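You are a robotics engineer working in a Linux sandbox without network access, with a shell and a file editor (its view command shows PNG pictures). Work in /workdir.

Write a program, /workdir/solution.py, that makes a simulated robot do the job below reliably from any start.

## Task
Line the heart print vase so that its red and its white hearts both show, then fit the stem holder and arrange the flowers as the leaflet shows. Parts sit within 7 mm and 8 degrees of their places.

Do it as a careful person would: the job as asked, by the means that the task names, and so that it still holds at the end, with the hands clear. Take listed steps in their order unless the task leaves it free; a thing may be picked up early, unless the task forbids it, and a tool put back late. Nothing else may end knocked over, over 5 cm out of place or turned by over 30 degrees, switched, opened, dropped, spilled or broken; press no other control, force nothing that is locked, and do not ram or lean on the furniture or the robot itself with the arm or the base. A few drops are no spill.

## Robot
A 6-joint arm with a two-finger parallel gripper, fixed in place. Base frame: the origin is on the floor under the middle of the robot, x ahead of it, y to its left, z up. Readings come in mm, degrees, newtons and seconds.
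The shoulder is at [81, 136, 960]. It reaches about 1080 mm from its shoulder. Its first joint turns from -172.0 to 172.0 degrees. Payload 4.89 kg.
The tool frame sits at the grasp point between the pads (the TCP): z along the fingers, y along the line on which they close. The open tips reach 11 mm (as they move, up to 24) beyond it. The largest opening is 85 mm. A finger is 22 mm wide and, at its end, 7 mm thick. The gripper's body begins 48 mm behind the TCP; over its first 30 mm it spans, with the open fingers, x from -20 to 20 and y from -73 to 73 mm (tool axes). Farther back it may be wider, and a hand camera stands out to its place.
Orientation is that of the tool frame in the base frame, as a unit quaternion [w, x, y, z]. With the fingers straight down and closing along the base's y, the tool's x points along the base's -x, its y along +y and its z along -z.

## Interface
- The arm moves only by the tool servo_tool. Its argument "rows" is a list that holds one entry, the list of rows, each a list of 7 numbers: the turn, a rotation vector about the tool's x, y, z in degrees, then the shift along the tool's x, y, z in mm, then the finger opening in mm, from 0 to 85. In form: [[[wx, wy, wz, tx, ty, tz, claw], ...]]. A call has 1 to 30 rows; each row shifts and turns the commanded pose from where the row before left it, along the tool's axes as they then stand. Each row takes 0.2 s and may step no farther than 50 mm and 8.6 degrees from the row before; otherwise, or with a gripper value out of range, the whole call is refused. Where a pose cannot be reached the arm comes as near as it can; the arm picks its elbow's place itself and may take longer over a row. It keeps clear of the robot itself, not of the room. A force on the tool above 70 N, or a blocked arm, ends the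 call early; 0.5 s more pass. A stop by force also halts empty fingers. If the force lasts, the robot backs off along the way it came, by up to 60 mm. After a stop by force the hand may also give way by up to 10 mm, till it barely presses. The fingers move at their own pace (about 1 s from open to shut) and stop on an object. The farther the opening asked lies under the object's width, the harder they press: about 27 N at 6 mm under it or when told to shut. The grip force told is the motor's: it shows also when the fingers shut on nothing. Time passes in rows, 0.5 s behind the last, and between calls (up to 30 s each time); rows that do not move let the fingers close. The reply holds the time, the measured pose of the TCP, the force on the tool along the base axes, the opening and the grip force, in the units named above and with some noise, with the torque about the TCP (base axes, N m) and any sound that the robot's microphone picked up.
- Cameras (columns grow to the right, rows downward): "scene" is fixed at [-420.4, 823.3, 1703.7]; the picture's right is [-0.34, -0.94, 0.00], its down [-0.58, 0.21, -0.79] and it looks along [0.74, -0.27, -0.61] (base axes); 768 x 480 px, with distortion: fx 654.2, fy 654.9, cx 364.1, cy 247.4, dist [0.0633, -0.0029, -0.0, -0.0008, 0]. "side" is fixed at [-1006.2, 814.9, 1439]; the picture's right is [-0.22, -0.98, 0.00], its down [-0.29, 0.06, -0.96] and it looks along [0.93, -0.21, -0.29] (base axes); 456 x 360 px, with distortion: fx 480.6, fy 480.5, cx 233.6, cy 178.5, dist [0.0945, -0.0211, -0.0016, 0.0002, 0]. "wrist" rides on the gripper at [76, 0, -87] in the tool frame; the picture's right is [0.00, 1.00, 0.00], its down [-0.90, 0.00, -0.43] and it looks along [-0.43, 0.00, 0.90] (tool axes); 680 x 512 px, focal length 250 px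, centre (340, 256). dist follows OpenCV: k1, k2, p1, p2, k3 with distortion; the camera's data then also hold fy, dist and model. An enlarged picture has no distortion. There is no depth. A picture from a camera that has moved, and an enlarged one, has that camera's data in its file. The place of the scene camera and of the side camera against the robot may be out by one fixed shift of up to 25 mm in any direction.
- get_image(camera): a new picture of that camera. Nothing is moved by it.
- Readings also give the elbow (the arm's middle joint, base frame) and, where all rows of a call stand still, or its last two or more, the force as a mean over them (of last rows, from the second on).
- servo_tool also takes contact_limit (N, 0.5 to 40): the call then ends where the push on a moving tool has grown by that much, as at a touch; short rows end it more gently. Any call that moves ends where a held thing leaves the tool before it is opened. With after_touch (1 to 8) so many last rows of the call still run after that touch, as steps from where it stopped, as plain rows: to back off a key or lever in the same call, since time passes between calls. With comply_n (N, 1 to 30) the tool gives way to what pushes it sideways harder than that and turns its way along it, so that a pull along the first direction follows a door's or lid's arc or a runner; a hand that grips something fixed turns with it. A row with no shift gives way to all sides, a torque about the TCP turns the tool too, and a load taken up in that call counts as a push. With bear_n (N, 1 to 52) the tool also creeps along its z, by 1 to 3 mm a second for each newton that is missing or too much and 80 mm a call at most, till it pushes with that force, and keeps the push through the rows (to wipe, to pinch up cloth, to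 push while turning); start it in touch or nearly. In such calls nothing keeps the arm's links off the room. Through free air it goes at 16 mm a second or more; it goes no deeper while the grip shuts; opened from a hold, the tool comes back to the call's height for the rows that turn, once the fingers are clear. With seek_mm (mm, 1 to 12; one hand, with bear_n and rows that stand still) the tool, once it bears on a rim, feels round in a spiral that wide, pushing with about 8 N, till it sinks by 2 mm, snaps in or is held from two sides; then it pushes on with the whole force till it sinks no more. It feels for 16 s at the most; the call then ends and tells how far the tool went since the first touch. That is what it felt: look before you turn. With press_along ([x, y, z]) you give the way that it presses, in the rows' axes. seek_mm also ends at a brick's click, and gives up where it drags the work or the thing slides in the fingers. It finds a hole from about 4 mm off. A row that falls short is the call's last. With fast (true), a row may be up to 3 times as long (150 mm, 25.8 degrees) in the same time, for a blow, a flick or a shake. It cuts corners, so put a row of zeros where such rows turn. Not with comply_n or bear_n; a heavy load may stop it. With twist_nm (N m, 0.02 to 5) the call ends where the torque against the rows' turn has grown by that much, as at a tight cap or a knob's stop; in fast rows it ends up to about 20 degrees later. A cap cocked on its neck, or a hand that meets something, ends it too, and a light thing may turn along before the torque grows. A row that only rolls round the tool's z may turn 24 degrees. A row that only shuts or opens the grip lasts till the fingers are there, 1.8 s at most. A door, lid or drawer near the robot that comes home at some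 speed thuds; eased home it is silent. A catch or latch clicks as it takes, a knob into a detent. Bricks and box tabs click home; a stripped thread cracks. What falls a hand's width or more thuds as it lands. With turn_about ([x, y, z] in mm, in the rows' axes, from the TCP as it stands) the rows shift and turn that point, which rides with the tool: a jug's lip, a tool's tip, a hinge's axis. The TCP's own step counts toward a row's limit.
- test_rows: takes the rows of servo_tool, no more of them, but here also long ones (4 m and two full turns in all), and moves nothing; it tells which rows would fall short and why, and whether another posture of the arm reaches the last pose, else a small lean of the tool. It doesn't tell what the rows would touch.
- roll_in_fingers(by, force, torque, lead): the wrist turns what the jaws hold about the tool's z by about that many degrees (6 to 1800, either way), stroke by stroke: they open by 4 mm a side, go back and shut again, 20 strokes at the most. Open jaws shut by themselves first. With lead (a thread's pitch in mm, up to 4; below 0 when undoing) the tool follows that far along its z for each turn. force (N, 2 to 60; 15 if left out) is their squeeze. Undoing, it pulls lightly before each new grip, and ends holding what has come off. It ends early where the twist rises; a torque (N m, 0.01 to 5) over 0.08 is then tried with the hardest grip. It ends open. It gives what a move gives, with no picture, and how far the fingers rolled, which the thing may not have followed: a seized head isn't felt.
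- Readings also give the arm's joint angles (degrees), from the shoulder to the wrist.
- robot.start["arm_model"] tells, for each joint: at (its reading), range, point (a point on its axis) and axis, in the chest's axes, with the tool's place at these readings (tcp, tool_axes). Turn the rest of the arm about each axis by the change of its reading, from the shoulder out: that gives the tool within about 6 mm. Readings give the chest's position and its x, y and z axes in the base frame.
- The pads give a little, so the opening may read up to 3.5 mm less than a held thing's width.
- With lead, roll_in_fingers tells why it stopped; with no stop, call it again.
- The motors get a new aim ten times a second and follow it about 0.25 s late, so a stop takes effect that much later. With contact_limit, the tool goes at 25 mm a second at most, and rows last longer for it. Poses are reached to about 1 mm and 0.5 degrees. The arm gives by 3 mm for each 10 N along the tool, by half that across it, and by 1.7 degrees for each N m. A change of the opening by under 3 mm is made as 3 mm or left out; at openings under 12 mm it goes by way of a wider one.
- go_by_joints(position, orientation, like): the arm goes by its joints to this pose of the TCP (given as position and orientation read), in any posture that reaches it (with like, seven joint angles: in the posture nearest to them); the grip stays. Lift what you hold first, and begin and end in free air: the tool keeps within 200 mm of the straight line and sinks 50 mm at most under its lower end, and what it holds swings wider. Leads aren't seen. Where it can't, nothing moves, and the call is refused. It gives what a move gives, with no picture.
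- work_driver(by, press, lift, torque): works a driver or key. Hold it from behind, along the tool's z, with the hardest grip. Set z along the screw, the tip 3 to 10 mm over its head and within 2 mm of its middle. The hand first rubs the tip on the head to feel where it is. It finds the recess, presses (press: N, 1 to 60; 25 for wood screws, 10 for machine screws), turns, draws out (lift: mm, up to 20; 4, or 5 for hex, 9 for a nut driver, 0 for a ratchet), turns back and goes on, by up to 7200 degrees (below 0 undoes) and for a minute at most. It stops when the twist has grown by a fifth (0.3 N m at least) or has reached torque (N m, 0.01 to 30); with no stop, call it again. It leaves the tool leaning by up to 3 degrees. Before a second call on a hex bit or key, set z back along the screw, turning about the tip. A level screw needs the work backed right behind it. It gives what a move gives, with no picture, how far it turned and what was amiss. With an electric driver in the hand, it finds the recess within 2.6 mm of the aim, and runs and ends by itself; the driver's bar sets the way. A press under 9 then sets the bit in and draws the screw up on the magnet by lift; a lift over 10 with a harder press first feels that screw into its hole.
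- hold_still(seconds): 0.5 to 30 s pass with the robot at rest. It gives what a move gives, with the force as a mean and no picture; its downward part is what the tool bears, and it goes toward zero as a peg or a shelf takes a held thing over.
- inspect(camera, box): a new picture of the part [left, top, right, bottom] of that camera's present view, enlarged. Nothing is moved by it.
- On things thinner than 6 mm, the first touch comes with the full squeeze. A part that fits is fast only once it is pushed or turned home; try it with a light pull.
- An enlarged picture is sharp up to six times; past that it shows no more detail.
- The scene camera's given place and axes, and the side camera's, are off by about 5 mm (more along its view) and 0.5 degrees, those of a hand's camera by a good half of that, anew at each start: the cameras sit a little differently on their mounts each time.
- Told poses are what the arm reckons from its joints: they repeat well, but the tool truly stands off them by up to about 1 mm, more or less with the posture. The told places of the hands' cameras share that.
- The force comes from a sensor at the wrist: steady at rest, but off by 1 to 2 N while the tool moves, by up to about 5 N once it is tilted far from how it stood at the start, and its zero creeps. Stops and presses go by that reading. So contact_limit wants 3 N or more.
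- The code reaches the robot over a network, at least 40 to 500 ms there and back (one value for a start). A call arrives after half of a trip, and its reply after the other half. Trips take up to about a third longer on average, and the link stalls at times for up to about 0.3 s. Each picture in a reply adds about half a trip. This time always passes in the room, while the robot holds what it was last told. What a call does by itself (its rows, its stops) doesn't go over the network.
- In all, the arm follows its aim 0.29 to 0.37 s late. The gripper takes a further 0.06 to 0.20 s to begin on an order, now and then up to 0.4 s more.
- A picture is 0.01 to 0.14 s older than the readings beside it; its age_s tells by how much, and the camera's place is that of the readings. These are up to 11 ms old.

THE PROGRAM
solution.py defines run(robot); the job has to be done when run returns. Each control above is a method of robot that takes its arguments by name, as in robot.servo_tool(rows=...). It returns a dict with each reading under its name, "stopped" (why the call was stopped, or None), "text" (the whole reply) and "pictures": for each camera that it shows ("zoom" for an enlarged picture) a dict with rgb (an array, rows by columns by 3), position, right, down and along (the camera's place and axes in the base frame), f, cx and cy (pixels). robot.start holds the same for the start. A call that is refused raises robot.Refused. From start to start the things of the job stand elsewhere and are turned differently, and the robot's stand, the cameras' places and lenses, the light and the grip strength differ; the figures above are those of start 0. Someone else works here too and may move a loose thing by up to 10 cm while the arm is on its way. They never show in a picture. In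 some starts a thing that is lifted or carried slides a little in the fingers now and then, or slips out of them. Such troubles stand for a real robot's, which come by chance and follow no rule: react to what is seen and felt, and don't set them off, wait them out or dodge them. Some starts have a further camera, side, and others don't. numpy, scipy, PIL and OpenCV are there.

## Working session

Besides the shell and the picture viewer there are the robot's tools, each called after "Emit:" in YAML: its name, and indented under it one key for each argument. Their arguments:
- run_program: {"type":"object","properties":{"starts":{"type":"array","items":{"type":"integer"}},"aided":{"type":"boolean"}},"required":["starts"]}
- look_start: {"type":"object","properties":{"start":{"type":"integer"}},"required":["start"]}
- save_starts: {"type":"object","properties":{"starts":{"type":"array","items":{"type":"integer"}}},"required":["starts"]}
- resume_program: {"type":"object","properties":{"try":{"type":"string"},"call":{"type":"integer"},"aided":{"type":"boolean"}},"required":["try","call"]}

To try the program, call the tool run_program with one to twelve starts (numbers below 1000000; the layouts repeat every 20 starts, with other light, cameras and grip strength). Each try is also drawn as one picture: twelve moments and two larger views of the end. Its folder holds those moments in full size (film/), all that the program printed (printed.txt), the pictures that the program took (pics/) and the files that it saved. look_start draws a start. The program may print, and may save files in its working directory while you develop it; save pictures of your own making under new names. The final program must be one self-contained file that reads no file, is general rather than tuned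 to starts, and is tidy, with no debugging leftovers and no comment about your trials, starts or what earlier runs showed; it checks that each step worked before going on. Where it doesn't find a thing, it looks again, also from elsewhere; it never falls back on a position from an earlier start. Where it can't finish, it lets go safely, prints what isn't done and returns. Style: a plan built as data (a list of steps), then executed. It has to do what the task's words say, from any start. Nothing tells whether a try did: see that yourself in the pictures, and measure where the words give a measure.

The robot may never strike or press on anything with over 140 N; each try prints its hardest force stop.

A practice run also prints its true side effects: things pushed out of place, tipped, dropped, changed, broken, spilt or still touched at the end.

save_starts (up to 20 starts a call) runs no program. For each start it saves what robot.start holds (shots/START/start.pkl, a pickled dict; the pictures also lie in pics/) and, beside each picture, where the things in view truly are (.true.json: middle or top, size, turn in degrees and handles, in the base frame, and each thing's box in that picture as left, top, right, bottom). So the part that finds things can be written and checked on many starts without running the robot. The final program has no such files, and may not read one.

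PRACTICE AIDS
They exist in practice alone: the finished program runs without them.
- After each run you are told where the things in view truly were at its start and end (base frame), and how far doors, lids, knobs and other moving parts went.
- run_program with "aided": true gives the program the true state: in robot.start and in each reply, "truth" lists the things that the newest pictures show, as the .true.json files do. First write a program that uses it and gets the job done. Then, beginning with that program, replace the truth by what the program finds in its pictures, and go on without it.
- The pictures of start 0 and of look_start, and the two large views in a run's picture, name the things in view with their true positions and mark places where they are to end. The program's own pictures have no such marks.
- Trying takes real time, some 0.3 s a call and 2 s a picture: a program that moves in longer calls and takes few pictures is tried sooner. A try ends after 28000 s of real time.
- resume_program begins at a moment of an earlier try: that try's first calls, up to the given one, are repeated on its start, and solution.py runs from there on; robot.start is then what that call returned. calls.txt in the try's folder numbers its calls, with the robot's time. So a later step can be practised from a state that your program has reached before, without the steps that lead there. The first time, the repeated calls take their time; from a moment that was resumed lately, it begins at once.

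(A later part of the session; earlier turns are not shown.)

```bash
cd /workdir && cat src/c_parts.py src/d_stems.py
```

```text
# ---------------------------------------------------------------- vase, liner and holder

def vase_edges(view, pose):
    """The vase's origin is the middle of its rim."""
    return join_edges([ring_edge(VASE_RADIUS, 0 * UP, 90), ring_edge(VASE_BORE, 0 * UP, 90)])


def liner_outline(view, pose, width=2 * LINER_RADIUS):
    """The liner's origin is the middle of its upper rim; a grip narrows it along its y."""
    cloud = np.vstack([circle(LINER_RADIUS, 0, 90), circle(LINER_RADIUS, -LINER_HEIGHT, 90)])
    return outline(view, pose, cloud * [1, width / (2 * LINER_RADIUS), 1], 160)


def liner_edges(view, pose, width=2 * LINER_RADIUS):
    rim, tangents = ring_edge(LINER_RADIUS, 0 * UP, 60)
    return join_edges([liner_outline(view, pose, width),
                       (rim * [1, width / (2 * LINER_RADIUS), 1], tangents)])


def holder_edges(view, pose):
    flange = np.vstack([circle(FLANGE_RADIUS - inset, z, 72)
                        for inset, z in ((2, 0), (0.6, -0.6), (0, -2), (0, -FLANGE_THICK))])
    mouths = join_edges([ring_edge(HOLE_MOUTH, centre, 16) for centre in circle(MOUTH_RING, 0, 8)])
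    knob = np.vstack([circle(KNOB_RADIUS + 1, 0, 24), circle(KNOB_RADIUS + 1, KNOB_HEIGHT, 24)])
    cover = cv2.convexHull(view.project(placed(pose, knob)).astype(np.float32))
    clear = np.array([cv2.pointPolygonTest(cover, tuple(pixel), False) < 0
                      for pixel in view.project(placed(pose, mouths[0]))])
    return join_edges([(mouths[0][clear], mouths[1][clear]), outline(view, pose, flange, 72),
                       ring_edge(KNOB_MOUTH, KNOB_HEIGHT * UP, 16)])


def hole_pattern(grid, view, z):
    """Strength and phase of a ring of eight dark holes about each cell."""
    grey = view.rgb.mean(2)
    size = int(13 * view.scale(grid.points.mean((0, 1)) + z * UP)) | 1
    around = cv2.morphologyEx(grey, cv2.MORPH_CLOSE,
                              cv2.getStructuringElement(cv2.MORPH_ELLIPSE, (size, size)))
    dark, seen = grid.flatten(view, z, np.minimum((around - grey) / (around + 20), 0.3))
    return grid.ring_sum(dark * seen + 0j, HOLE_RING, 2.5, 8)


def holder_guesses(grid, views, z, count):
    holes = sum(hole_pattern(grid, v, z) for v in views)
    rim = sum(rim_score(grid, v, z - 2, FLANGE_RADIUS) for v in views)
    score = np.abs(holes) * ndimage.maximum_filter(np.maximum(rim, 0), int(4 / grid.step) | 1)
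    return [(point + z * UP, turn(UP * -np.degrees(np.angle(holes[cell])) / 8))
            for cell, point in grid.peaks(score, count, 30)]


def rim_guesses(grid, views, z, radius, count):
    score = sum(rim_score(grid, v, z, radius) for v in views)
    return [(point + z * UP, LEVEL) for _, point in grid.peaks(score, count, 25)]


def calibrate(views, holder):
    """The camera's mounting error and the holder's pose, from several views of the holder."""
    apart = [fit([v], holder_edges, holder_guesses(Grid(holder[0], 70, 0.7), [v], holder[0][2], 1)[0],
                 (5, 5, 5, 1, 1, 5))[0] for v in views]
    matches = []
    for view, pose in zip(views, apart):
        steps = np.round(turn_of(holder[1] @ pose[1].T)[2] / 45)
        pose = pose[0], pose[1] @ turn(45 * steps * UP)
        matches.append(match_edges(view, pose, holder_edges(view, pose), 0.7))

    def unpack(x):
        return (x[:3], turn(x[3:6])), (holder[0] + x[6:9], turn(x[9] * UP) @ holder[1])

    def residuals(x):
        mount, pose = unpack(x)
        for view in views:
            view.remount(mount)
        gaps = np.concatenate([misfit(v, pose, m) for v, m in zip(views, matches)])
        return np.concatenate([0.1 * gaps / 0.4, x[:3] / 3, x[3:6] / 0.3, [x[8] / 3]])

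    best = least_squares(residuals, np.zeros(10), loss="soft_l1")
    return *unpack(best.x), np.median(np.abs(residuals(best.x)[:-7])) * 4


# ---------------------------------------------------------------- flowers and heart pick

@dataclass(frozen=True)
class Kind:
    name: str
    colour: str
    length: float       # from the stem's tip to the top of the head
    head: float         # half the head's width
    squeeze: float      # the opening that holds it
    hold: float = 12.0  # how far below its top it is held
    stem_colour: str = "green"

    @property
    def bare(self):
        return self.length - 58


ROSE = Kind("red rose", "red", 169.0, 19.0, 24.0)
PINK_BUD = Kind("pink rosebud", "pink", 135.0, 15.5, 20.0)
WHITE_BUD = Kind("white rosebud", "white", 135.0, 15.5, 20.0)
HEART = Kind("heart pick", "red", 201.0, 25.0, 44.0, 15.0, "pale")
BUNCH = [HEART] + 2 * [WHITE_BUD] + 2 * [PINK_BUD] + 4 * [ROSE]
BLOCK_HOLES = np.array([[x, y, 0.0] for y in (-62, 0, 62) for x in (-75, 0, 75)])


def ramp(value, low, high):
    return np.clip((value - low) / (high - low), 0, 1)


def likeness(rgb, colour):
    """How much each pixel looks like a colour, from 0 to 1."""
    r, g, b = np.moveaxis(rgb + 4, -1, 0)
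    if colour == "green":
        return ramp(1 - np.maximum(r, b) / g, 0.08, 0.22)
    if colour == "red":
        return ramp(g / r, 0.42, 0.3)
    if colour == "pink":
        return ramp(g / r, 0.3, 0.4) * ramp(r * b / g ** 2, 1.15, 1.35)
    low, high = np.minimum(np.minimum(r, g), b), np.maximum(np.maximum(r, g), b)
    if colour == "white":
        return ramp(low / high, 0.6, 0.75)
    return ramp(low, 20, 120)


def head_points(kind):
    """Points well inside the head; a stem's origin is its tip, and z runs up the stem."""
    if kind is HEART:
        return np.array([[0, 0, kind.length - drop] for drop in (12, 18, 24, 30)], float)
    return np.vstack([circle(7, kind.length - drop, 3) for drop in (11, 22)])


def head_colour(view, pose, kind):
    """A white head takes on the hue of what lights it, so it is told by not being red or pink."""
    rgb = view.sample(view.project(placed(pose, head_points(kind))))
    shares = {"red": likeness(rgb, "red").mean(), "pink": likeness(rgb, "pink").mean(), "white": 0.3}
    return max(shares, key=shares.get)


def standing_scores(grid, views):
    """For each kind, how much it seems to stand upright in the block at each cell."""
    floor = TABLE + BLOCK_FLOOR

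    def swept(view, colour, points):
        image = likeness(view.rgb, colour)
        return np.mean([view.sample(view.project(grid.points + point), image)
                        * view.inside(view.project(grid.points + point)) for point in points], 0)

    bare = [z * UP for z in TABLE + BLOCK_HEIGHT + np.arange(3, 50, 9)]
    stem = np.mean([swept(v, "green", bare) for v in views], 0)
    scores = {}
    for kind in set(BUNCH):
        heads = [swept(v, kind.colour, head_points(kind) + floor * UP) for v in views]
        scores[kind] = np.min(heads, 0) ** 2 if kind is HEART else stem * np.mean(heads, 0)
    return scores


def find_block(grid, views, kinds=None, yaws=range(-90, 90, 2)):
    """The block's pose at its holes' floor, the kinds in its holes, and each hole's score.

    `kinds` maps the numbers of the filled holes to their kinds, where these are known.
    """
    scores = {kind: cv2.blur(cv2.dilate(np.float32(score), np.ones((3, 3))), (3, 3))
              for kind, score in standing_scores(grid, views).items()}
    anything = np.max(list(scores.values()), 0)
    maps = ({hole: scores[kind] for hole, kind in kinds.items()} if kinds
            else dict.fromkeys(range(len(BLOCK_HOLES)), anything))

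    def from_middle(score, offset):
        shift = np.column_stack([np.eye(2), -offset[:2] / grid.step])
        return cv2.warpAffine(score, shift, score.shape[::-1])

    def best_at(yaw):
        offsets = BLOCK_HOLES @ turn(yaw * UP).T
        total = sum(from_middle(score, offsets[hole]) for hole, score in maps.items())
        return total.max(), yaw, np.unravel_index(total.argmax(), total.shape)

    _, yaw, cell = max(map(best_at, yaws), key=lambda found: found[0])
    pose = grid.points[cell] + (TABLE + BLOCK_FLOOR) * UP, turn(yaw * UP)
    table = np.array([[from_middle(scores[kind], offset)[cell] for kind in BUNCH]
                      for offset in BLOCK_HOLES @ pose[1].T])
    if not kinds:
        kinds = {hole: BUNCH[i] for hole, i in zip(*linear_sum_assignment(-table))}
    return pose, kinds, {hole: table[hole, BUNCH.index(kind)] for hole, kind in kinds.items()}


def heart_body():
    """A puffed heart, from the middle of its top."""
    u = np.radians(np.arange(-80, 130, 7))
    lobe = np.column_stack([12 + 12 * np.cos(u) + np.sin(u), 0 * u, 12.8 * np.sin(u) + 3.2])
    rim = np.vstack([lobe, lobe * [-1, 1, 1], [[0, 0, -25.5]]])
    return np.vstack([rim * np.cos(w) + [0, 8.8 * np.sin(w), -17.5]
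                      for w in np.radians(np.arange(-75, 76, 15))])


def heart_edges(view, pose):
    points, tangents = outline(view, pose, heart_body(), 90)
    out = np.abs(points[:, 0])
    keep = (out > 14) | ((out > 4) & (points[:, 2] < -25))
    return points[keep], tangents[keep]


def trace(view, stem, kind, end, swing):
    """Follows a stem from its neck to where it ends in the picture.

    `end` is how far from the tip it should end, `swing` how far that end may be off.
    Gives the end and the neck, both on the plane through the supposed stem that faces
    the camera, and the share of the stem that was seen.
    """
    tip, axis = stem[0], stem[1][:, 2]
    side = unit(np.cross(axis, view.eye - tip))
    step, last = 0.25, kind.bare if kind.stem_colour == "green" else end + 60
    along = np.arange(end - 1.7 * swing - 5, last, step)
    across = np.arange(-swing - 12, swing + 12.01, step)
    strip = view.sample(view.project(tip + along[:, None, None] * axis + across[:, None] * side),
                        likeness(view.rgb, kind.stem_colour))
    core = ndimage.uniform_filter1d(strip, 15, axis=1)
    ridge = core - 0.5 * (np.roll(core, 16, 1) + np.roll(core, -16, 1))

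    def columns(at_end, at_head, rows):
        share = (along[rows] - end) / (kind.length - kind.hold - end)
        offsets = np.multiply.outer(at_end, 1 - share) + np.multiply.outer(at_head, share)
        return np.clip(np.round((offsets - across[0]) / step).astype(int), 0, len(across) - 1)

    at_end, at_head = np.meshgrid(np.arange(-swing, swing + 0.1, step), np.arange(-5, 5.1, step))
    rows = np.flatnonzero(along > end + 3)[::5]
    score = ridge[rows, columns(at_end, at_head, rows)].mean(-1)
    best = np.unravel_index(ndimage.gaussian_filter(score, 1).argmax(), score.shape)
    at_end, at_head = at_end[best], at_head[best]

    rows = np.arange(len(along))
    line = columns(at_end, at_head, rows)
    middle = ndimage.uniform_filter1d(strip, 7, axis=1)[rows, line]
    level = np.percentile(middle[along > end], 75 if kind.stem_colour == "green" else 30)
    on = np.minimum(middle, level) * (ridge[rows, line] > 0.05 * level)
    first = np.cumsum(on - 0.5 * level).argmin()
    seen = float(np.mean(on[first:] > max(0.5 * level, 0.2))) * (0 < first < len(along) - 80)
    head = tip + (kind.length - kind.hold) * axis + at_head * side
    return tip + along[first] * axis + across[line[first]] * side, head, seen


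def ray_to_plane(view, point, origin, normal):
    ray = point - view.eye
    return view.eye + ray * ((origin - view.eye) @ normal) / (ray @ normal)


def ray_to_sphere(view, point, centre, radius):
    """The far point where the line of sight through `point` meets a sphere."""
    ray = unit(point - view.eye)
    nearest = view.eye + ray * ((centre - view.eye) @ ray)
    return nearest + ray * np.sqrt(max(radius ** 2 - np.sum((nearest - centre) ** 2), 0))
```

```bash
cd /workdir && cat src/e_arm.py
```

```text
# ---------------------------------------------------------------- the arm

class Trouble(Exception):
    """Something did not go as it should; the step may be tried again."""


class Slipped(Trouble):
    """The held thing has left the fingers."""


def apart(a, b):
    """About how far the hand and its load move between two poses."""
    return np.linalg.norm(a[0] - b[0]) + 100 * np.linalg.norm(a[1] - b[1])


def finger_reach(opening):
    """How far the finger tips stand beyond the tool's origin."""
    return np.interp(opening, [20, 40, 60, 75, 85], [24, 23, 20, 15.5, 11])


def hand_boxes(opening):
    """Fingers, body, wrist and camera as boxes in the hand, for y >= 0: low and high corners."""
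    tip, y = finger_reach(opening), opening / 2
    return np.array([
        [(-11, y, tip - 38), (11, y + 8, tip)],
        [(-14, y, tip - 52), (14, y + 22, tip - 37)],
        [(-20, -70, -65), (20, y / 2 + 48, tip - 46)],
        [(-20, -70, -92), (20, 68, -52)],
        [(-38, -70, -170), (38, 42, -98)],
        [(-60, -70, -300), (60, 60, -170)],
        [(-55, -70, -123), (-30, 14, -81)],
        [(64, -70, -118), (100, 14, -82)],
        [(36, -70, -128), (70, 7, -100)]], np.float32).transpose(1, 0, 2)


NO_BALLS = np.zeros((0, 4))


def balls(points, radius):
    points = np.reshape(points, (-1, 3))
    return np.column_stack([points, np.full(len(points), radius)])


def balls_at(pose, shape):
    return np.column_stack([placed(pose, shape[:, :3]), shape[:, 3]])


def tube_balls(radius, height):
    """A cylinder that hangs from its origin."""
    return np.vstack([balls(circle(radius - 7, z, 16), 8) for z in (-6, 6 - height)]
                     + [balls(circle(radius / 2.2, -7, 6), 8)]
                     + [balls(z * UP, radius) for z in np.arange(-radius, radius - height, -25)])


def holder_balls():
    return np.vstack([balls(circle(41, -4, 16), 6), balls(circle(22, -7, 8), 8),
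                      balls(circle(27, 8 - HOLDER_DEPTH, 12), 9), balls(9 * UP, 13)])


def stem_balls(kind):
    stick = balls(np.arange(2, kind.length - 30, 9)[:, None] * UP, 2.5)
    if kind is HEART:
        lobes = [[x, 0, kind.length - drop]
                 for x, drop in ((15, 12), (-15, 12), (0, 15), (8, 24), (-8, 24), (0, 33))]
        return np.vstack([stick, balls(lobes, 10)])
    return np.vstack([stick, balls((kind.length - kind.head + 3) * UP, kind.head),
                      balls((kind.length - 30) * UP, 11)])


def room(positions, axes, opening, obstacles, held=NO_BALLS):
    """For each pose of the tool, the least distance from the hand and its load to the obstacles."""
    near = np.linalg.norm(obstacles[:, None, :3] - positions[::3], axis=-1).min(1) < 360
    obstacles = obstacles[near]
    local = np.float32((obstacles[:, :3] - positions[:, None]) @ axes)[:, :, None]
    to_load = np.linalg.norm(local - np.float32(held[:, :3]), axis=-1) - held[:, 3]
    local[..., 1] = np.abs(local[..., 1])
    low, high = hand_boxes(opening)
    outside = np.maximum(low - local, local - high)
    to_hand = np.linalg.norm(np.maximum(outside, 0), axis=-1) + np.minimum(outside.max(-1), 0)
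    gaps = np.concatenate([to_hand, to_load], -1).min(-1) - obstacles[:, 3]
    return gaps.min(-1, initial=100.0)


def lowest(positions, axes, opening, held=NO_BALLS):
    """For each pose of the tool, the height of the lowest point of the hand and its load."""
    low, high = hand_boxes(opening)
    up = axes[:, 2]
    hand = np.minimum(up[:, None, ::2] * low[:, ::2], up[:, None, ::2] * high[:, ::2]).sum(-1)
    hand -= np.abs(up[:, 1:2]) * high[:, 1]
    load = up @ held[:, :3].T - held[:, 3]
    return positions[:, 2] + np.hstack([hand, load]).min(1)


class Arm:
    """Straight moves, the grip and the hand camera."""

    def __init__(self, robot):
        self.robot = robot
        self.opening = 85.0
        self.mount = np.zeros(3), LEVEL
        self.read(robot.start)
        picture = robot.get_image(camera="wrist")["pictures"]["wrist"]
        self.lens = View(picture, self.mount, self.pose)
        self.camera = compose(invert(self.pose), self.lens.told)
        model = robot.start["arm_model"]
        point, axis = np.array(model["point"], float), np.array(model["axis"], float)
        self.shoulder = point[0] + robot.start["chest position"]
        self.side_step = (point[6] - point[0]) @ axis[1]
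        self.wrist_length = abs((point[6] - point[4]) @ axis[5])
        self.tool_length = abs((model["tcp"] - point[5]) @ axis[6])
        self.length = sum(np.linalg.norm(np.cross(point[b] - point[a], axis[1]))
                          for a, b in ((1, 3), (3, 4)))

    def read(self, reply):
        w, x, y, z = reply["orientation"]
        self.pose = np.array(reply["position"], float), Rotation.from_quat([x, y, z, w]).as_matrix()
        self.gap, self.force = reply["finger_gap"], np.array(reply["force"], float)

    def spare_reach(self, positions, axes):
        """How much farther the arm could stretch at each pose; below zero where it can't go."""
        wrist = positions - self.tool_length * axes[..., 2] - self.shoulder
        out = np.maximum(np.hypot(wrist[..., 0], wrist[..., 1]), self.side_step + 1)
        side = heading(90 + np.degrees(np.arctan2(wrist[..., 1], wrist[..., 0])
                                       - np.arcsin(self.side_step / out)))
        link = unit(np.cross(axes[..., 2], side))
        stretch = np.linalg.norm(wrist - self.side_step * side - self.wrist_length * link, axis=-1)
        sound = (np.abs((axes[..., 2] * side).sum(-1)) < 0.95) & ((axes[..., 0] * link).sum(-1) < 0.97)
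        return np.where(sound, self.length - stretch, -100.0)

    def send(self, rows, **options):
        """Runs rows, and tells whether they ended at a touch."""
        for first in range(0, len(rows), 30):
            batch = [[*map(float, row), float(self.opening)] for row in rows[first:first + 30]]
            reply = self.robot.servo_tool(rows=[batch], **options)
            self.read(reply)
            stopped = reply["stopped"]
            if stopped and "left the tool" in stopped:
                raise Slipped("it slipped out of the fingers")
            if stopped and "contact_limit" in options:
                return True
            if stopped or any(name.startswith("out of reach") for name in reply):
                raise Trouble(f"the arm did not get there ({stopped or 'out of reach'})")
        return False

    def move(self, *poses, step=40.0, **options):
        rows, at = [], self.pose
        for pose in poses:
            count = int(max(np.linalg.norm(pose[0] - at[0]) / step,
                            np.linalg.norm(turn_of(pose[1] @ at[1].T)) / 7)) + 1
            for after in zip(*between(at, pose, np.arange(1, count + 1) / count)):
                shift, axes = compose(invert(at), after)
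                rows.append([*turn_of(axes), *shift])
                at = after
        return self.send(rows, **options)

    def shift(self, by, **options):
        return self.move(shifted(self.pose, by), **options)

    def feel(self, by, force=3.0, step=4.0):
        """Shifts gently, and tells whether something was touched on the way."""
        return self.shift(by, step=step, contact_limit=force)

    def settle(self, pose, point=(0, 0, 0)):
        """Goes to a pose so that a point of the hand ends as near to its place as can be."""
        for _ in range(2):
            if np.linalg.norm(turn_of(pose[1] @ self.pose[1].T)) > 0.7:
                self.move(pose, step=20)
        for near in (0.6, 0.7, 0.8, 1.0):
            error = placed(pose, point) - placed(self.pose, point)
            if np.linalg.norm(error) < near:
                break
            self.shift(error, step=20)

    def grip(self, opening):
        self.opening = min(opening, 85.0)
        self.send([np.zeros(6)] * 3)

    def eye_pose(self, tool):
        return compose(compose(tool, self.camera), self.mount)

    def look(self, points):
        """An enlarged picture of the part of the hand camera's view that holds the points."""
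        self.lens.eye, self.lens.axes = self.eye_pose(self.pose)
        whole = np.array(self.lens.rgb.shape[1::-1])
        pixels = np.clip(self.lens.project(points), 0, whole)
        low, high = pixels.min(0), pixels.max(0)
        size = whole * np.clip(((high - low) / whole).max(), 1 / 6, 1)
        corner = np.clip((low + high - size) / 2, 0, whole - size)
        box = [int(round(edge)) for edge in (*corner, *(corner + size))]
        picture = self.robot.inspect(camera="wrist", box=box)["pictures"]["zoom"]
        return View(picture, self.mount, self.pose)

    def viewpoint(self, target, azimuth, tilt, distance):
        """The tool's pose from which the camera has the target well clear of the fingers."""
        axes = leaning(azimuth, tilt)
        sight = unit(axes @ self.camera[1] @ [0, -0.12, 1])
        return target - distance * sight - axes @ self.camera[0], axes

    def route(self, goal, obstacles, held):
        """Poses to pass on a short, clear way to the goal, found by growing ways from both ends."""
        def leeway(way):
            return np.minimum(room(*way, self.opening, obstacles, held),
                              lowest(*way, self.opening, held) - TABLE - BLOCK_HEIGHT)

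        def clear(a, b):
            way = between(a, b, np.linspace(0, 1, int(apart(a, b) / 9) + 2))
            needed = np.min([np.minimum(margin, gap - 1 + 0.2 * np.linalg.norm(way[0] - end, axis=1))
                             for end, gap in zip(ends[0], gaps)], 0)
            return (self.spare_reach(*way).min() >= least_reach
                    and all((leeway((way[0][k::-step], way[1][k::-step])) >= needed[k::-step]).all()
                            for k, step in ((-1, 5), (-1, 1))))

        def wander(pose, other):
            out = heading(bearing(pose[0]))
            spread = random.choice((15, 35, 70))
            axes = between(pose, other, [random.choice((0, 0, 0.3, 1))])[1][0]
            return (pose[0] + spread * (random.normal(size=3) + 0.5 * UP),
                    turn(np.cross(out, UP) * random.choice((0, 0, spread / 4))) @ axes)

        def shortened(way):
            way = [way[0]] + [pose for a, b in itertools.pairwise(way)
                              for pose in zip(*between(a, b, [0.25, 0.5, 0.75, 1]))]
            kept, at = [way[0]], 0
            while at < len(way) - 1:
                at = next((k for k in range(len(way) - 1, at + 1, -1) if clear(way[at], way[k])), at + 1)
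                kept.append(way[at])
            return kept

        start, random = self.pose, np.random.default_rng(0)
        ends = between(start, goal, [0, 1])
        gaps, least_reach = leeway(ends), min(8.0, self.spare_reach(*start) - 1)
        trees, found = ([[start]], [[goal]]), []
        for count in range(3000):
            margin = max(5.0, 18 - count / 60) if not found else margin
            if count == 0 and clear(start, goal):
                return [goal]
            mine, theirs = trees[count % 2], trees[1 - count % 2]
            way = mine[random.integers(len(mine))]
            pose = wander(way[-1], theirs[0][0])
            if not (clear(pose, pose) and clear(way[-1], pose)):
                continue
            mine.append(way + [pose])
            other = min(theirs, key=lambda w: apart(w[-1], pose))
            if clear(pose, other[-1]):
                whole = mine[-1] + other[::-1]
                found.append(shortened(whole[::-1] if count % 2 else whole))
            if len(found) == 4:
                break
        if not found:
            raise Trouble("no clear way was found")
        return min(found, key=lambda way: sum(apart(a, b) for a, b in itertools.pairwise(way)))[1:]
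```

```bash
cd /workdir && cat src/f_job.py
```

```text
# ---------------------------------------------------------------- the job

@dataclass
class Part:
    """The vase, the liner or the holder: how to find it, and where it was last seen."""
    name: str
    edges: object
    guesses: object
    shape: np.ndarray
    height: float       # of its origin while it stands where it was laid out
    good: float         # the share of its edges that a true fit shows
    pose: tuple = None


@dataclass(eq=False)
class Stem:
    kind: Kind
    pose: tuple
    source: int = None  # its hole in the block, while it is there


@dataclass
class Hole:
    mouth: np.ndarray
    axis: np.ndarray
    depth: float

    @classmethod
    def of(cls, holder, angle):
        """The hole at an angle from the heart's long axis; None for the middle one."""
        if angle is None:
            return cls(placed(holder, KNOB_HEIGHT * UP), holder[1][:, 2], MIDDLE_DEPTH)
        lean = np.radians(HOLE_LEAN)
        return cls(placed(holder, HOLE_RING * heading(angle)),
                   holder[1] @ (np.sin(lean) * heading(angle) + np.cos(lean) * UP), HOLE_DEPTH)

    def stem_pose(self, across, height=None):
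        """A stem's pose with its tip so far above the mouth, or else fully home."""
        height = -self.depth if height is None else height
        return self.mouth + height * self.axis, frame(self.axis, across)


def grasp_pose(stem, kind, azimuth, lean):
    axes = leaning(azimuth, lean, stem[1][:, 2])
    return placed(stem, (kind.length - kind.hold) * UP) - 12 * axes[:, 2], axes


def around(centre, radius):
    return centre + radius * np.vstack([LEVEL, -LEVEL])


def sweep(poses, by, count=4):
    """All positions and axes that the poses pass while they shift by a vector."""
    shares = np.linspace(0, 1, count)[:, None]
    return (np.concatenate([position + shares * by for position, _ in poses]),
            np.repeat([axes for _, axes in poses], count, 0))


class Job:
    def __init__(self, robot):
        self.robot, self.arm = robot, Arm(robot)
        on_board = TABLE + BOARD_HEIGHT
        self.vase = Part("vase", vase_edges, partial(rim_guesses, radius=VASE_RADIUS - 1.5),
                         tube_balls(VASE_RADIUS, VASE_HEIGHT), TABLE + VASE_HEIGHT, 0.35)
        self.liner = Part("pink liner", liner_edges, partial(rim_guesses, radius=LINER_RADIUS),
                          tube_balls(LINER_RADIUS, LINER_HEIGHT), on_board + LINER_HEIGHT, 0.45)
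        self.holder = Part("stem holder", holder_edges, holder_guesses, holder_balls(),
                           on_board + HOLDER_DEPTH, 0.45)
        self.spare_liners, self.stems, self.block = [], [], None
        self.held, self.in_hand = None, None

    # ---- moving about

    def obstacles(self, without=None):
        things = [t for t in (self.vase, self.liner, self.holder, *self.stems)
                  if t.pose is not None and t is not without and t is not self.held]
        return np.vstack([balls_at(t.pose, self.shape(t)) for t in things]
                         + [balls_at(pose, self.liner.shape) for pose in self.spare_liners] + [NO_BALLS])

    @staticmethod
    def shape(thing):
        return stem_balls(thing.kind) if isinstance(thing, Stem) else thing.shape

    def load(self):
        return balls_at(self.in_hand, self.shape(self.held)) if self.held else NO_BALLS

    def travel(self, goal, opening=None):
        if opening is not None and abs(opening - self.arm.opening) > 1:
            if room(*sweep([self.arm.pose], 0, 1), opening, self.obstacles())[0] > 5:
                self.arm.opening = opening
        self.arm.move(*self.arm.route(goal, self.obstacles(), self.load()))
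        if opening is not None and abs(opening - self.arm.gap) > 2:
            self.arm.grip(opening)

    def view(self, target, radius, side=0.0, tilt=20.0, distance=270.0):
        """Goes where the camera has a target in sight, as near to the wish as can be, and looks."""
        for more, less, farther in itertools.product((0, 10, 20, 30), (1, 0.5, 0), (0, 60)):
            pose = self.arm.viewpoint(target, bearing(target) + side * less, tilt + more,
                                      distance + farther)
            if (self.arm.spare_reach(*pose) > 12
                    and room(*sweep([pose], 0, 1), 85, self.obstacles())[0] > 20):
                self.travel(pose, 85)
                return self.arm.look(around(target, radius))
        raise Trouble("there is no place to look from")

    def overview(self, attempt=0):
        """Wide pictures from high above the table; each attempt looks from other places."""
        views, middle = [], TABLE_BEARING + (0, -12, 12)[attempt % 3]
        for azimuth in middle + np.array([-18, 0, 18]):
            pose = (660 - 40 * (attempt % 3)) * heading(azimuth) + (TABLE + 400) * UP, leaning(azimuth, 15)
            self.travel(pose, 85)
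            views.append(self.arm.look(around(800 * heading(azimuth) + (TABLE + 60) * UP, 290)))
        return Grid(830 * heading(middle), 450, 2.0), views

    # ---- finding things

    def is_pink(self, views, pose):
        points = placed(pose, np.vstack([circle(18, z, 8) for z in (-20, -50, -80)]))
        shares = [likeness(v.sample(v.project(points)), "pink")[v.inside(v.project(points))]
                  for v in views]
        return np.append(np.concatenate(shares), 0).mean() > 0.5

    def spot(self, part, grid, views):
        """Takes the likeliest place of a part in wide pictures as its own, if there is one."""
        liners = []
        if part is self.vase:
            liners = [pose for pose in self.liners(grid, views)]
        for guess in part.guesses(grid, views, part.height, count=8):
            if (all(np.linalg.norm(guess[0] - pose[0]) > 60 for pose in liners)
                    and (part is not self.liner or self.is_pink(views, guess))):
                part.pose = self.like_before(part, guess)
                return

    def liners(self, grid, views):
        """The liners that stand on the board."""
        return [pose for pose in self.liner.guesses(grid, views, TABLE + BOARD_HEIGHT + LINER_HEIGHT, count=8)
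                if fit(views, liner_edges, pose, (4, 4, 4, 0.1, 0.1, 0.1))[1] > 0.55]

    def like_before(self, part, pose):
        """The holder's holes repeat every 45 degrees; this keeps each hole's name."""
        if part is self.holder and part.pose is not None:
            steps = np.round(turn_of(part.pose[1] @ pose[1].T)[2] / 45)
            return pose[0], pose[1] @ turn(45 * steps * UP)
        return pose

    def refit(self, part, views):
        """Measures a part in close pictures, and tells whether it was there."""
        guesses = part.guesses(Grid(part.pose[0], 45, 0.8), views, part.height, count=1)
        slack = (3, 3, 0.5, 0.1, 0.1, 3 if part is self.holder else 0.01)
        start = np.append(part.pose[0][:2], part.height), part.pose[1]
        fits = [fit(views, part.edges, self.like_before(part, guess), slack, (2, 1.2, 0.8))
                for guess in [start] + guesses]
        pose, quality = max(fits, key=lambda found: found[1])
        if quality < part.good or (part is self.liner and not self.is_pink(views, pose)):
            return False
        part.pose = pose
        return True

    def find(self, part):
        """Measures a part from close by, and searches for it if it isn't where it was."""
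        for attempt in range(4):
            if attempt:
                self.spot(part, *self.overview(attempt - 1))
            target = part.pose[0] - 30 * UP * (part is self.liner)
            if self.refit(part, [self.view(target, 110 if part is self.liner else 70)]):
                return
        raise Trouble(f"the {part.name} was not found")

    def find_stems(self):
        """Measures the block of stems from two sides, and searches for it if need be."""
        waiting = [stem for stem in self.stems if stem.source is not None]
        known = {stem.source: stem.kind for stem in waiting}
        for attempt in range(4):
            if attempt:
                grid, views = self.overview(attempt - 1)
                self.place_stems(*find_block(grid, views, known, self.block_yaws())[:2])
            middle = self.block[0] + 110 * UP
            views = [self.view(middle, 190, side, 30, 330) for side in (-12, 33)]
            pose, kinds, scores = find_block(Grid(middle, 240, 1.5), views, known, self.block_yaws())
            if min(scores.values()) > 0.1 and np.mean(list(scores.values())) > 0.35:
                self.place_stems(pose, kinds)
                return
        raise Trouble("the stems were not found in their block")

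    def block_yaws(self):
        return bearing(self.block[1][:, 0]) + np.array(sorted(range(-45, 46), key=abs))

    def place_stems(self, block, kinds):
        self.block = block
        if not self.stems:
            self.stems = [Stem(kind, None, hole) for hole, kind in kinds.items()]
        for stem in self.stems:
            if stem.source is not None:
                stem.pose = placed(block, BLOCK_HOLES[stem.source]), block[1]

    def survey(self):
        """Finds the kit, and the camera's mounting error from four views of the holder."""
        for attempt in range(4):
            grid, views = self.overview(attempt)
            for part in (self.vase, self.liner, self.holder):
                self.spot(part, grid, views)
            if any(part.pose is None for part in (self.vase, self.liner, self.holder)):
                continue
            self.stems = []
            self.place_stems(*find_block(grid, views)[:2])
            self.spare_liners = [pose for pose in self.liners(grid, views) if not self.is_pink(views, pose)]
            close = [self.view(self.holder.pose[0], 70, side, tilt, distance) for side, tilt, distance
                     in ((-50, 15, 290), (0, 5, 260), (45, 20, 300), (-15, 38, 270))]
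            mount, pose, error = calibrate(close, self.holder.pose)
            if error < 0.3:
                self.arm.mount, self.holder.pose = mount, pose
                self.name_holes()
                return
        raise Trouble("the kit was not found")

    def name_holes(self):
        """Lets the holder's y axis point along the board, away from the robot."""
        position, axes = self.holder.pose
        away = bearing(self.liner.pose[0] - position)
        steps = np.round(wrap(away - bearing(axes[:, 1])) / 45)
        self.holder.pose = position, axes @ turn(45 * steps * UP)

    # ---- liner and holder

    def pick(self, part, below, opening, squeeze, width):
        """Takes a part from above, with the finger tips so far below its origin."""
        for _ in range(4):
            self.find(part)
            out = bearing(part.pose[0])
            obstacles = self.obstacles(without=part)

            def grasp(azimuth):
                axes = leaning(azimuth, 25)
                return part.pose[0] - below * UP - finger_reach(width) * axes[:, 2], axes

            def worth(azimuth):
                way = sweep([grasp(azimuth)], 50 * UP)
                return (min(room(*way, opening, obstacles).min(), self.arm.spare_reach(*way).min(), 25)
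                        - 0.05 * abs(azimuth - out + 10))

            azimuth = max(out + np.arange(-60, 61, 10), key=worth)
            self.travel(shifted(grasp(azimuth), 45 * UP), opening)
            if not self.refit(part, [self.arm.look(placed(part.pose, part.shape[:, :3] * 1.3))]):
                continue
            self.arm.settle(shifted(grasp(azimuth), 45 * UP))
            before = part.pose[0]
            if (self.arm.feel(-45 * UP, 4, 5)
                    or not self.refit(part, [self.arm.look(placed(part.pose, part.shape[:, :3] * 1.3))])
                    or np.linalg.norm(part.pose[0] - before) > 3.5):
                self.arm.shift(45 * UP)
                continue
            self.arm.settle(grasp(azimuth))
            self.arm.grip(squeeze)
            if abs(self.arm.gap - width) < 2.5:
                self.held, self.in_hand = part, compose(invert(self.arm.pose), part.pose)
                self.arm.shift(50 * UP, step=10)
                return
            self.arm.grip(opening)
            self.arm.shift(45 * UP)
        raise Trouble(f"the {part.name} could not be taken")

    def see_held_part(self):
        """Measures how the liner or the holder sits in the fingers."""
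        part = self.held
        pose = compose(self.arm.pose, self.in_hand)
        view = self.arm.look(placed(pose, part.shape[:, :3] * 1.35))
        edges = part.edges
        if part is self.liner:
            pose = pose[0], frame(pose[1][:, 2], self.arm.pose[1][:, 0])
            edges = partial(liner_edges, width=self.arm.gap)
        fits = [fit([view], edges, pose, slack, reaches) for slack, reaches in (
            ((1, 1, 1, 1, 1, 1), (1.5, 1, 0.7)), ((4, 4, 4, 5, 5, 5), (8, 6, 4, 2.5, 1.5, 1, 0.7)))]
        pose, quality = max(fits, key=lambda found: found[1])
        if quality < 0.35:
            raise Trouble(f"the {part.name} is not seen in the fingers")
        self.in_hand = compose(invert(self.arm.pose), pose)

    def tool_for(self, pose):
        return compose(pose, invert(self.in_hand))

    def upright(self, position, azimuth):
        """The held part's pose when it stands upright there, with the hand facing that way."""
        axes = leaning(azimuth, 25) @ self.in_hand[1]
        return position, frame(UP, axes[:, 0])

    def let_go(self, opening, away):
        self.held.pose = compose(self.arm.pose, self.in_hand)
        self.held = None
        self.arm.grip(opening)
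        self.arm.shift(away, step=15)

    def line_vase(self):
        self.find(self.vase)
        self.pick(self.liner, 14, 85, 71, 72)
        rim = self.vase.pose[0]
        azimuth = bearing(rim)
        self.travel(self.tool_for(self.upright(rim + (LINER_HEIGHT + 25) * UP, azimuth)))
        self.see_held_part()
        foot = placed(self.in_hand, -LINER_HEIGHT * UP)
        for offset in np.vstack([np.zeros(3), circle(1.5, 0, 6), circle(3, 0, 8)]):
            self.arm.settle(self.tool_for(self.upright(rim + offset + (LINER_HEIGHT + 6) * UP, azimuth)), foot)
            if not self.arm.feel(-20 * UP, 3, 2.5):
                break
            self.arm.shift(10 * UP)
        else:
            raise Trouble("the liner does not enter the vase")
        tips = placed(self.arm.pose, finger_reach(self.arm.gap) * UP)
        self.arm.feel((rim[2] + 7 - tips[2]) * UP, 4, 5)
        self.let_go(85, 50 * UP)
        self.liner.height = TABLE + VASE_FLOOR + LINER_HEIGHT
        self.liner.pose = np.append(rim[:2], self.liner.height), LEVEL

    def fit_holder(self):
        self.find(self.vase)
        rim = self.vase.pose[0]
        view = self.arm.look(around(self.liner.pose[0] - 40 * UP, 90))
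        liner, quality = fit([view.tinted("pink")], liner_outline, self.liner.pose, (2, 2, 0.5, 0.3, 0.3, 0.01))
        if quality < 0.4:
            raise Trouble("the liner is not seen in the vase")
        self.pick(self.holder, 12 - KNOB_HEIGHT, 45, 14, 2 * KNOB_RADIUS)
        seat = rim + FLANGE_THICK * UP, self.best_turn(rim + FLANGE_THICK * UP)
        self.travel(self.tool_for(shifted(seat, 55 * UP)))
        self.see_held_part()
        plug = placed(self.in_hand, -HOLDER_DEPTH * UP)
        towards_liner = (liner[0] - rim) * [1, 1, 0]
        for offset in towards_liner + np.vstack([np.zeros(3), circle(1.3, 0, 6), circle(2.6, 0, 8)]):
            self.arm.settle(self.tool_for(shifted(seat, offset + 34 * UP)), plug)
            if not self.arm.feel(-20 * UP, 3, 2.5):
                break
            self.arm.shift(10 * UP)
        else:
            raise Trouble("the holder does not enter the liner")
        for offset in np.vstack([np.zeros(3), circle(1.2, 0, 6)]):
            self.arm.settle(self.tool_for(shifted(seat, offset + 11 * UP)), plug)
            self.arm.feel(-15 * UP, 5, 2.5)
            if placed(self.arm.pose, self.in_hand[0])[2] < seat[0][2] + 1.8:
                break
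        else:
            raise Trouble("the holder does not go home")
        self.let_go(45, 45 * UP)
        self.holder.height = seat[0][2]
        self.find(self.holder)

    def best_turn(self, position):
        """The holder's axes on the vase: the heart as square to the robot as the hand's room allows."""
        best, most = None, -np.inf
        for yaw in bearing(position) - 90 + np.array([0, 10, 20, -10, 30]):
            holder = position, turn(yaw * UP)
            obstacles, least = balls_at(holder, self.holder.shape), 12.0
            for kind, angle in ARRANGEMENT:
                hole = Hole.of(holder, angle)
                least = min(least, self.ways_in(kind, hole, holder, obstacles)[0][0])
                obstacles = np.vstack([obstacles, balls_at(hole.stem_pose(holder[1][:, 0]), stem_balls(kind))])
            if least > most + 1:
                best, most = holder[1], least
        return best

    # ---- stems

    def rank_grasps(self, kind, stem, azimuths, leans, lift, obstacles, sight):
        """Ways to hold a stem and draw it out along itself, as (leeway, azimuth, lean), best first."""
        choices = list(itertools.product(azimuths, leans))
        poses = [grasp_pose(stem, kind, azimuth, lean) for azimuth, lean in choices]
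        way = sweep(poses, lift * stem[1][:, 2])
        leeway = np.minimum(room(*way, 2 * kind.head + 10, obstacles), self.arm.spare_reach(*way))
        leeway = leeway.reshape(len(choices), -1).min(1)
        if sight:
            tip = placed(stem, sight * UP)
            eyes = np.array([self.arm.eye_pose(shifted(pose, sight * stem[1][:, 2]))[0] for pose in poses])
            rays, others = unit(eyes - tip), obstacles[obstacles[:, 2] > tip[2] + 8]
            off = np.linalg.norm(np.cross(others[:, None, :3] - tip, rays), axis=-1) - others[:, 3:]
            leeway = np.minimum(leeway, off.min(0, initial=100) + 6)
        out = bearing(stem[0])
        return sorted(((gap, *choice) for gap, choice in zip(leeway, choices)), reverse=True,
                      key=lambda c: min(c[0], 20) - 0.1 * abs(c[2] - 33) - 0.02 * abs(c[1] - out))

    def ways_in(self, kind, hole, holder, obstacles, leans=range(25, 56, 6)):
        across = holder[1][:, 0]
        azimuths = ([bearing(across) + 90] if kind is HEART
                    else bearing(hole.mouth) + np.arange(-100, 101, 10))
        return self.rank_grasps(kind, hole.stem_pose(across), azimuths, leans, hole.depth + 18, obstacles,
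                                0 if kind is HEART else hole.depth + 8)

    def ways_out(self, stem, lean):
        out = bearing(stem.pose[0])
        azimuths = ([out + wrap(bearing(stem.pose[1][:, 1]) - out, 180)] if stem.kind is HEART
                    else out + np.arange(-60, 61, 10))
        return self.rank_grasps(stem.kind, stem.pose, azimuths, [lean], 50, self.obstacles(without=stem), 45)

    def see_standing(self, stem):
        """Measures a stem in the block, and tells whether it is there."""
        kind, sunk = stem.kind, BLOCK_HEIGHT - BLOCK_FLOOR
        top = placed(stem.pose, kind.length * UP)
        if kind is HEART:
            view = self.arm.look(around(top - 20 * UP, 45))
            (top, axes), quality = fit([view], heart_edges, (top, stem.pose[1]), (4, 4, 0.5, 0.5, 0.5, 3),
                                       (6, 4, 2.5, 1.5, 1))
            stem.pose = stem.pose[0], frame(top - stem.pose[0], axes[:, 0])
            return quality > 0.45
        foot = placed(stem.pose, sunk * UP)
        view = self.arm.look(np.vstack([around(foot, 25), around(top - 20 * UP, 20)]))
        end, head, seen = trace(view, stem.pose, kind, sunk, 7)
        found = ray_to_plane(view, end, foot, UP)
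        ahead = unit((found - view.eye) * [1, 1, 0])
        found += 2.3 * ahead
        if seen < 0.7 or head_colour(view, stem.pose, kind) != kind.colour or np.linalg.norm(found - foot) > 8:
            return False
        axes = frame(head + ahead * ((found - foot) @ ahead) - found, stem.pose[1][:, 0])
        stem.pose = found - sunk * axes[:, 2], axes
        return True

    def take_stem(self, kind, angle):
        """Draws the nearest stem of a kind from the block, held as its hole calls for."""
        hole = Hole.of(self.holder.pose, angle)
        opening = 2 * kind.head + 14
        for attempt in range(4):
            if attempt:
                self.find_stems()
            stem = min((s for s in self.stems if s.kind is kind and s.source is not None),
                       key=lambda s: np.linalg.norm(s.pose[0]))
            outs = {}
            for way in self.ways_in(kind, hole, self.holder.pose, self.obstacles()):
                if way[2] not in outs:
                    outs[way[2]] = way, self.ways_out(stem, way[2])[0]
            _, (_, azimuth, lean) = max(outs.values(), key=lambda ways: min(ways[0][0], ways[1][0], 14))
            self.travel(shifted(grasp_pose(stem.pose, kind, azimuth, lean), 45 * UP), opening)
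            if not self.see_standing(stem):
                continue
            _, azimuth, lean = self.ways_out(stem, lean)[0] if kind is HEART else (_, azimuth, lean)
            self.arm.settle(shifted(grasp_pose(stem.pose, kind, azimuth, lean), 45 * UP))
            if self.arm.feel(-45 * UP, 4, 5) or not (kind is HEART or self.see_standing(stem)):
                self.arm.shift(45 * UP)
                continue
            self.arm.settle(grasp_pose(stem.pose, kind, azimuth, lean))
            self.arm.grip(kind.squeeze)
            if self.arm.gap > kind.squeeze + 2:
                self.held, self.in_hand = stem, compose(invert(self.arm.pose), stem.pose)
                stem.source = None
                self.arm.shift(52 * stem.pose[1][:, 2], step=8)
                return lean
            self.arm.grip(opening)
            self.arm.shift(45 * UP)
        raise Trouble(f"no {kind.name} could be taken")

    def see_held_stem(self, also=np.zeros((0, 3))):
        """Measures where the held stem's tip is, and gives the picture."""
        kind = self.held.kind
        pose = compose(self.arm.pose, self.in_hand)
        for swing in (12, 35):
            view = self.arm.look(np.vstack([around(pose[0], 1.7 * swing), placed(pose, [kind.bare * UP]), also]))
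            end, head, seen = trace(view, pose, kind, 0, swing)
            if seen > 0.8:
                sight = unit(end - view.eye)
                end += 1.3 * frame(sight, pose[1][:, 2])[:, 0]
                tip = ray_to_sphere(view, end, head, kind.length - kind.hold)
                self.in_hand = compose(invert(self.arm.pose), (tip, frame(head - tip, pose[1][:, 0])))
                return view
        raise Trouble(f"the {kind.name} is not seen in the fingers")

    def over_hole(self, angle, azimuth, lean, height):
        """The tool's pose that has the held stem in line with its hole."""
        hole = Hole.of(self.holder.pose, angle)
        across = self.holder.pose[1][:, 0]
        if self.held.kind is HEART:
            held = leaning(azimuth, lean) @ self.in_hand[1][:, 0]
            across = across * np.sign(across @ held)
        else:
            across = leaning(azimuth, lean, hole.axis) @ self.in_hand[1][:, 0]
        return self.tool_for(hole.stem_pose(across, height))

    def plant(self, kind, angle):
        if self.block is not None and kind is HEART:
            self.find_stems()
        lean = self.take_stem(kind, angle)
        hole = Hole.of(self.holder.pose, angle)
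        _, azimuth, _ = self.ways_in(kind, hole, self.holder.pose, self.obstacles(), [lean])[0]
        for attempt in range(6):
            if kind is HEART:
                out = heading(bearing(hole.mouth))
                self.travel(shifted(self.over_hole(angle, azimuth, lean, 15), 70 * np.cross(UP, out) - 90 * out))
                self.see_held_stem()
            self.travel(self.over_hole(angle, azimuth, lean, 14))
            flange = placed(self.holder.pose, circle(FLANGE_RADIUS + 4, 0, 8))
            view = self.arm.look(flange) if kind is HEART else self.see_held_stem(flange)
            if not self.refit(self.holder, [view]):
                raise Trouble("the holder is not seen")
            hole = Hole.of(self.holder.pose, angle)
            self.arm.settle(self.over_hole(angle, azimuth, lean, 5), self.in_hand[0])
            if not self.arm.feel(-14 * hole.axis, 3, 2):
                self.arm.feel(-(hole.depth - 3) * hole.axis, 3, 3)
            depth = (hole.mouth - placed(self.arm.pose, self.in_hand[0])) @ hole.axis
            if depth > hole.depth - 10:
                break
            self.arm.shift((depth + 14) * hole.axis, step=10)
        else:
            raise Trouble(f"the {kind.name} does not go into its hole")
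        stem = self.held
        self.let_go(2 * kind.head + 10, 45 * hole.axis)
        stem.pose = hole.stem_pose(self.holder.pose[1][:, 0])

    def stand_clear(self):
        self.view(self.holder.pose[0] + 80 * UP, 140, 0, 35, 380)


# ---------------------------------------------------------------- the plan

# The leaflet's view from above: angles run anticlockwise from the heart's long axis.
ARRANGEMENT = [(HEART, None), (WHITE_BUD, 45), (WHITE_BUD, 225), (PINK_BUD, 135), (PINK_BUD, 315),
               (ROSE, 90), (ROSE, 0), (ROSE, 180), (ROSE, 270)]

PLAN = [("find the kit", Job.survey, ()),
        ("line the vase with the pink liner", Job.line_vase, ()),
        ("fit the stem holder", Job.fit_holder, ()),
        *((f"put a {kind.name} in " + ("the middle hole" if angle is None else f"the hole at {angle} degrees"),
           Job.plant, (kind, angle)) for kind, angle in ARRANGEMENT),
        ("take the hand clear", Job.stand_clear, ())]


def run(robot):
    job = Job(robot)
    for number, (name, action, arguments) in enumerate(PLAN):
        try:
            action(job, *arguments)
        except (Trouble, robot.Refused) as trouble:
            print(f"Could not {name}: {trouble}.")
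            print("Not done:", "; ".join(step[0] for step in PLAN[number:]))
            return
    print("All done.")
```

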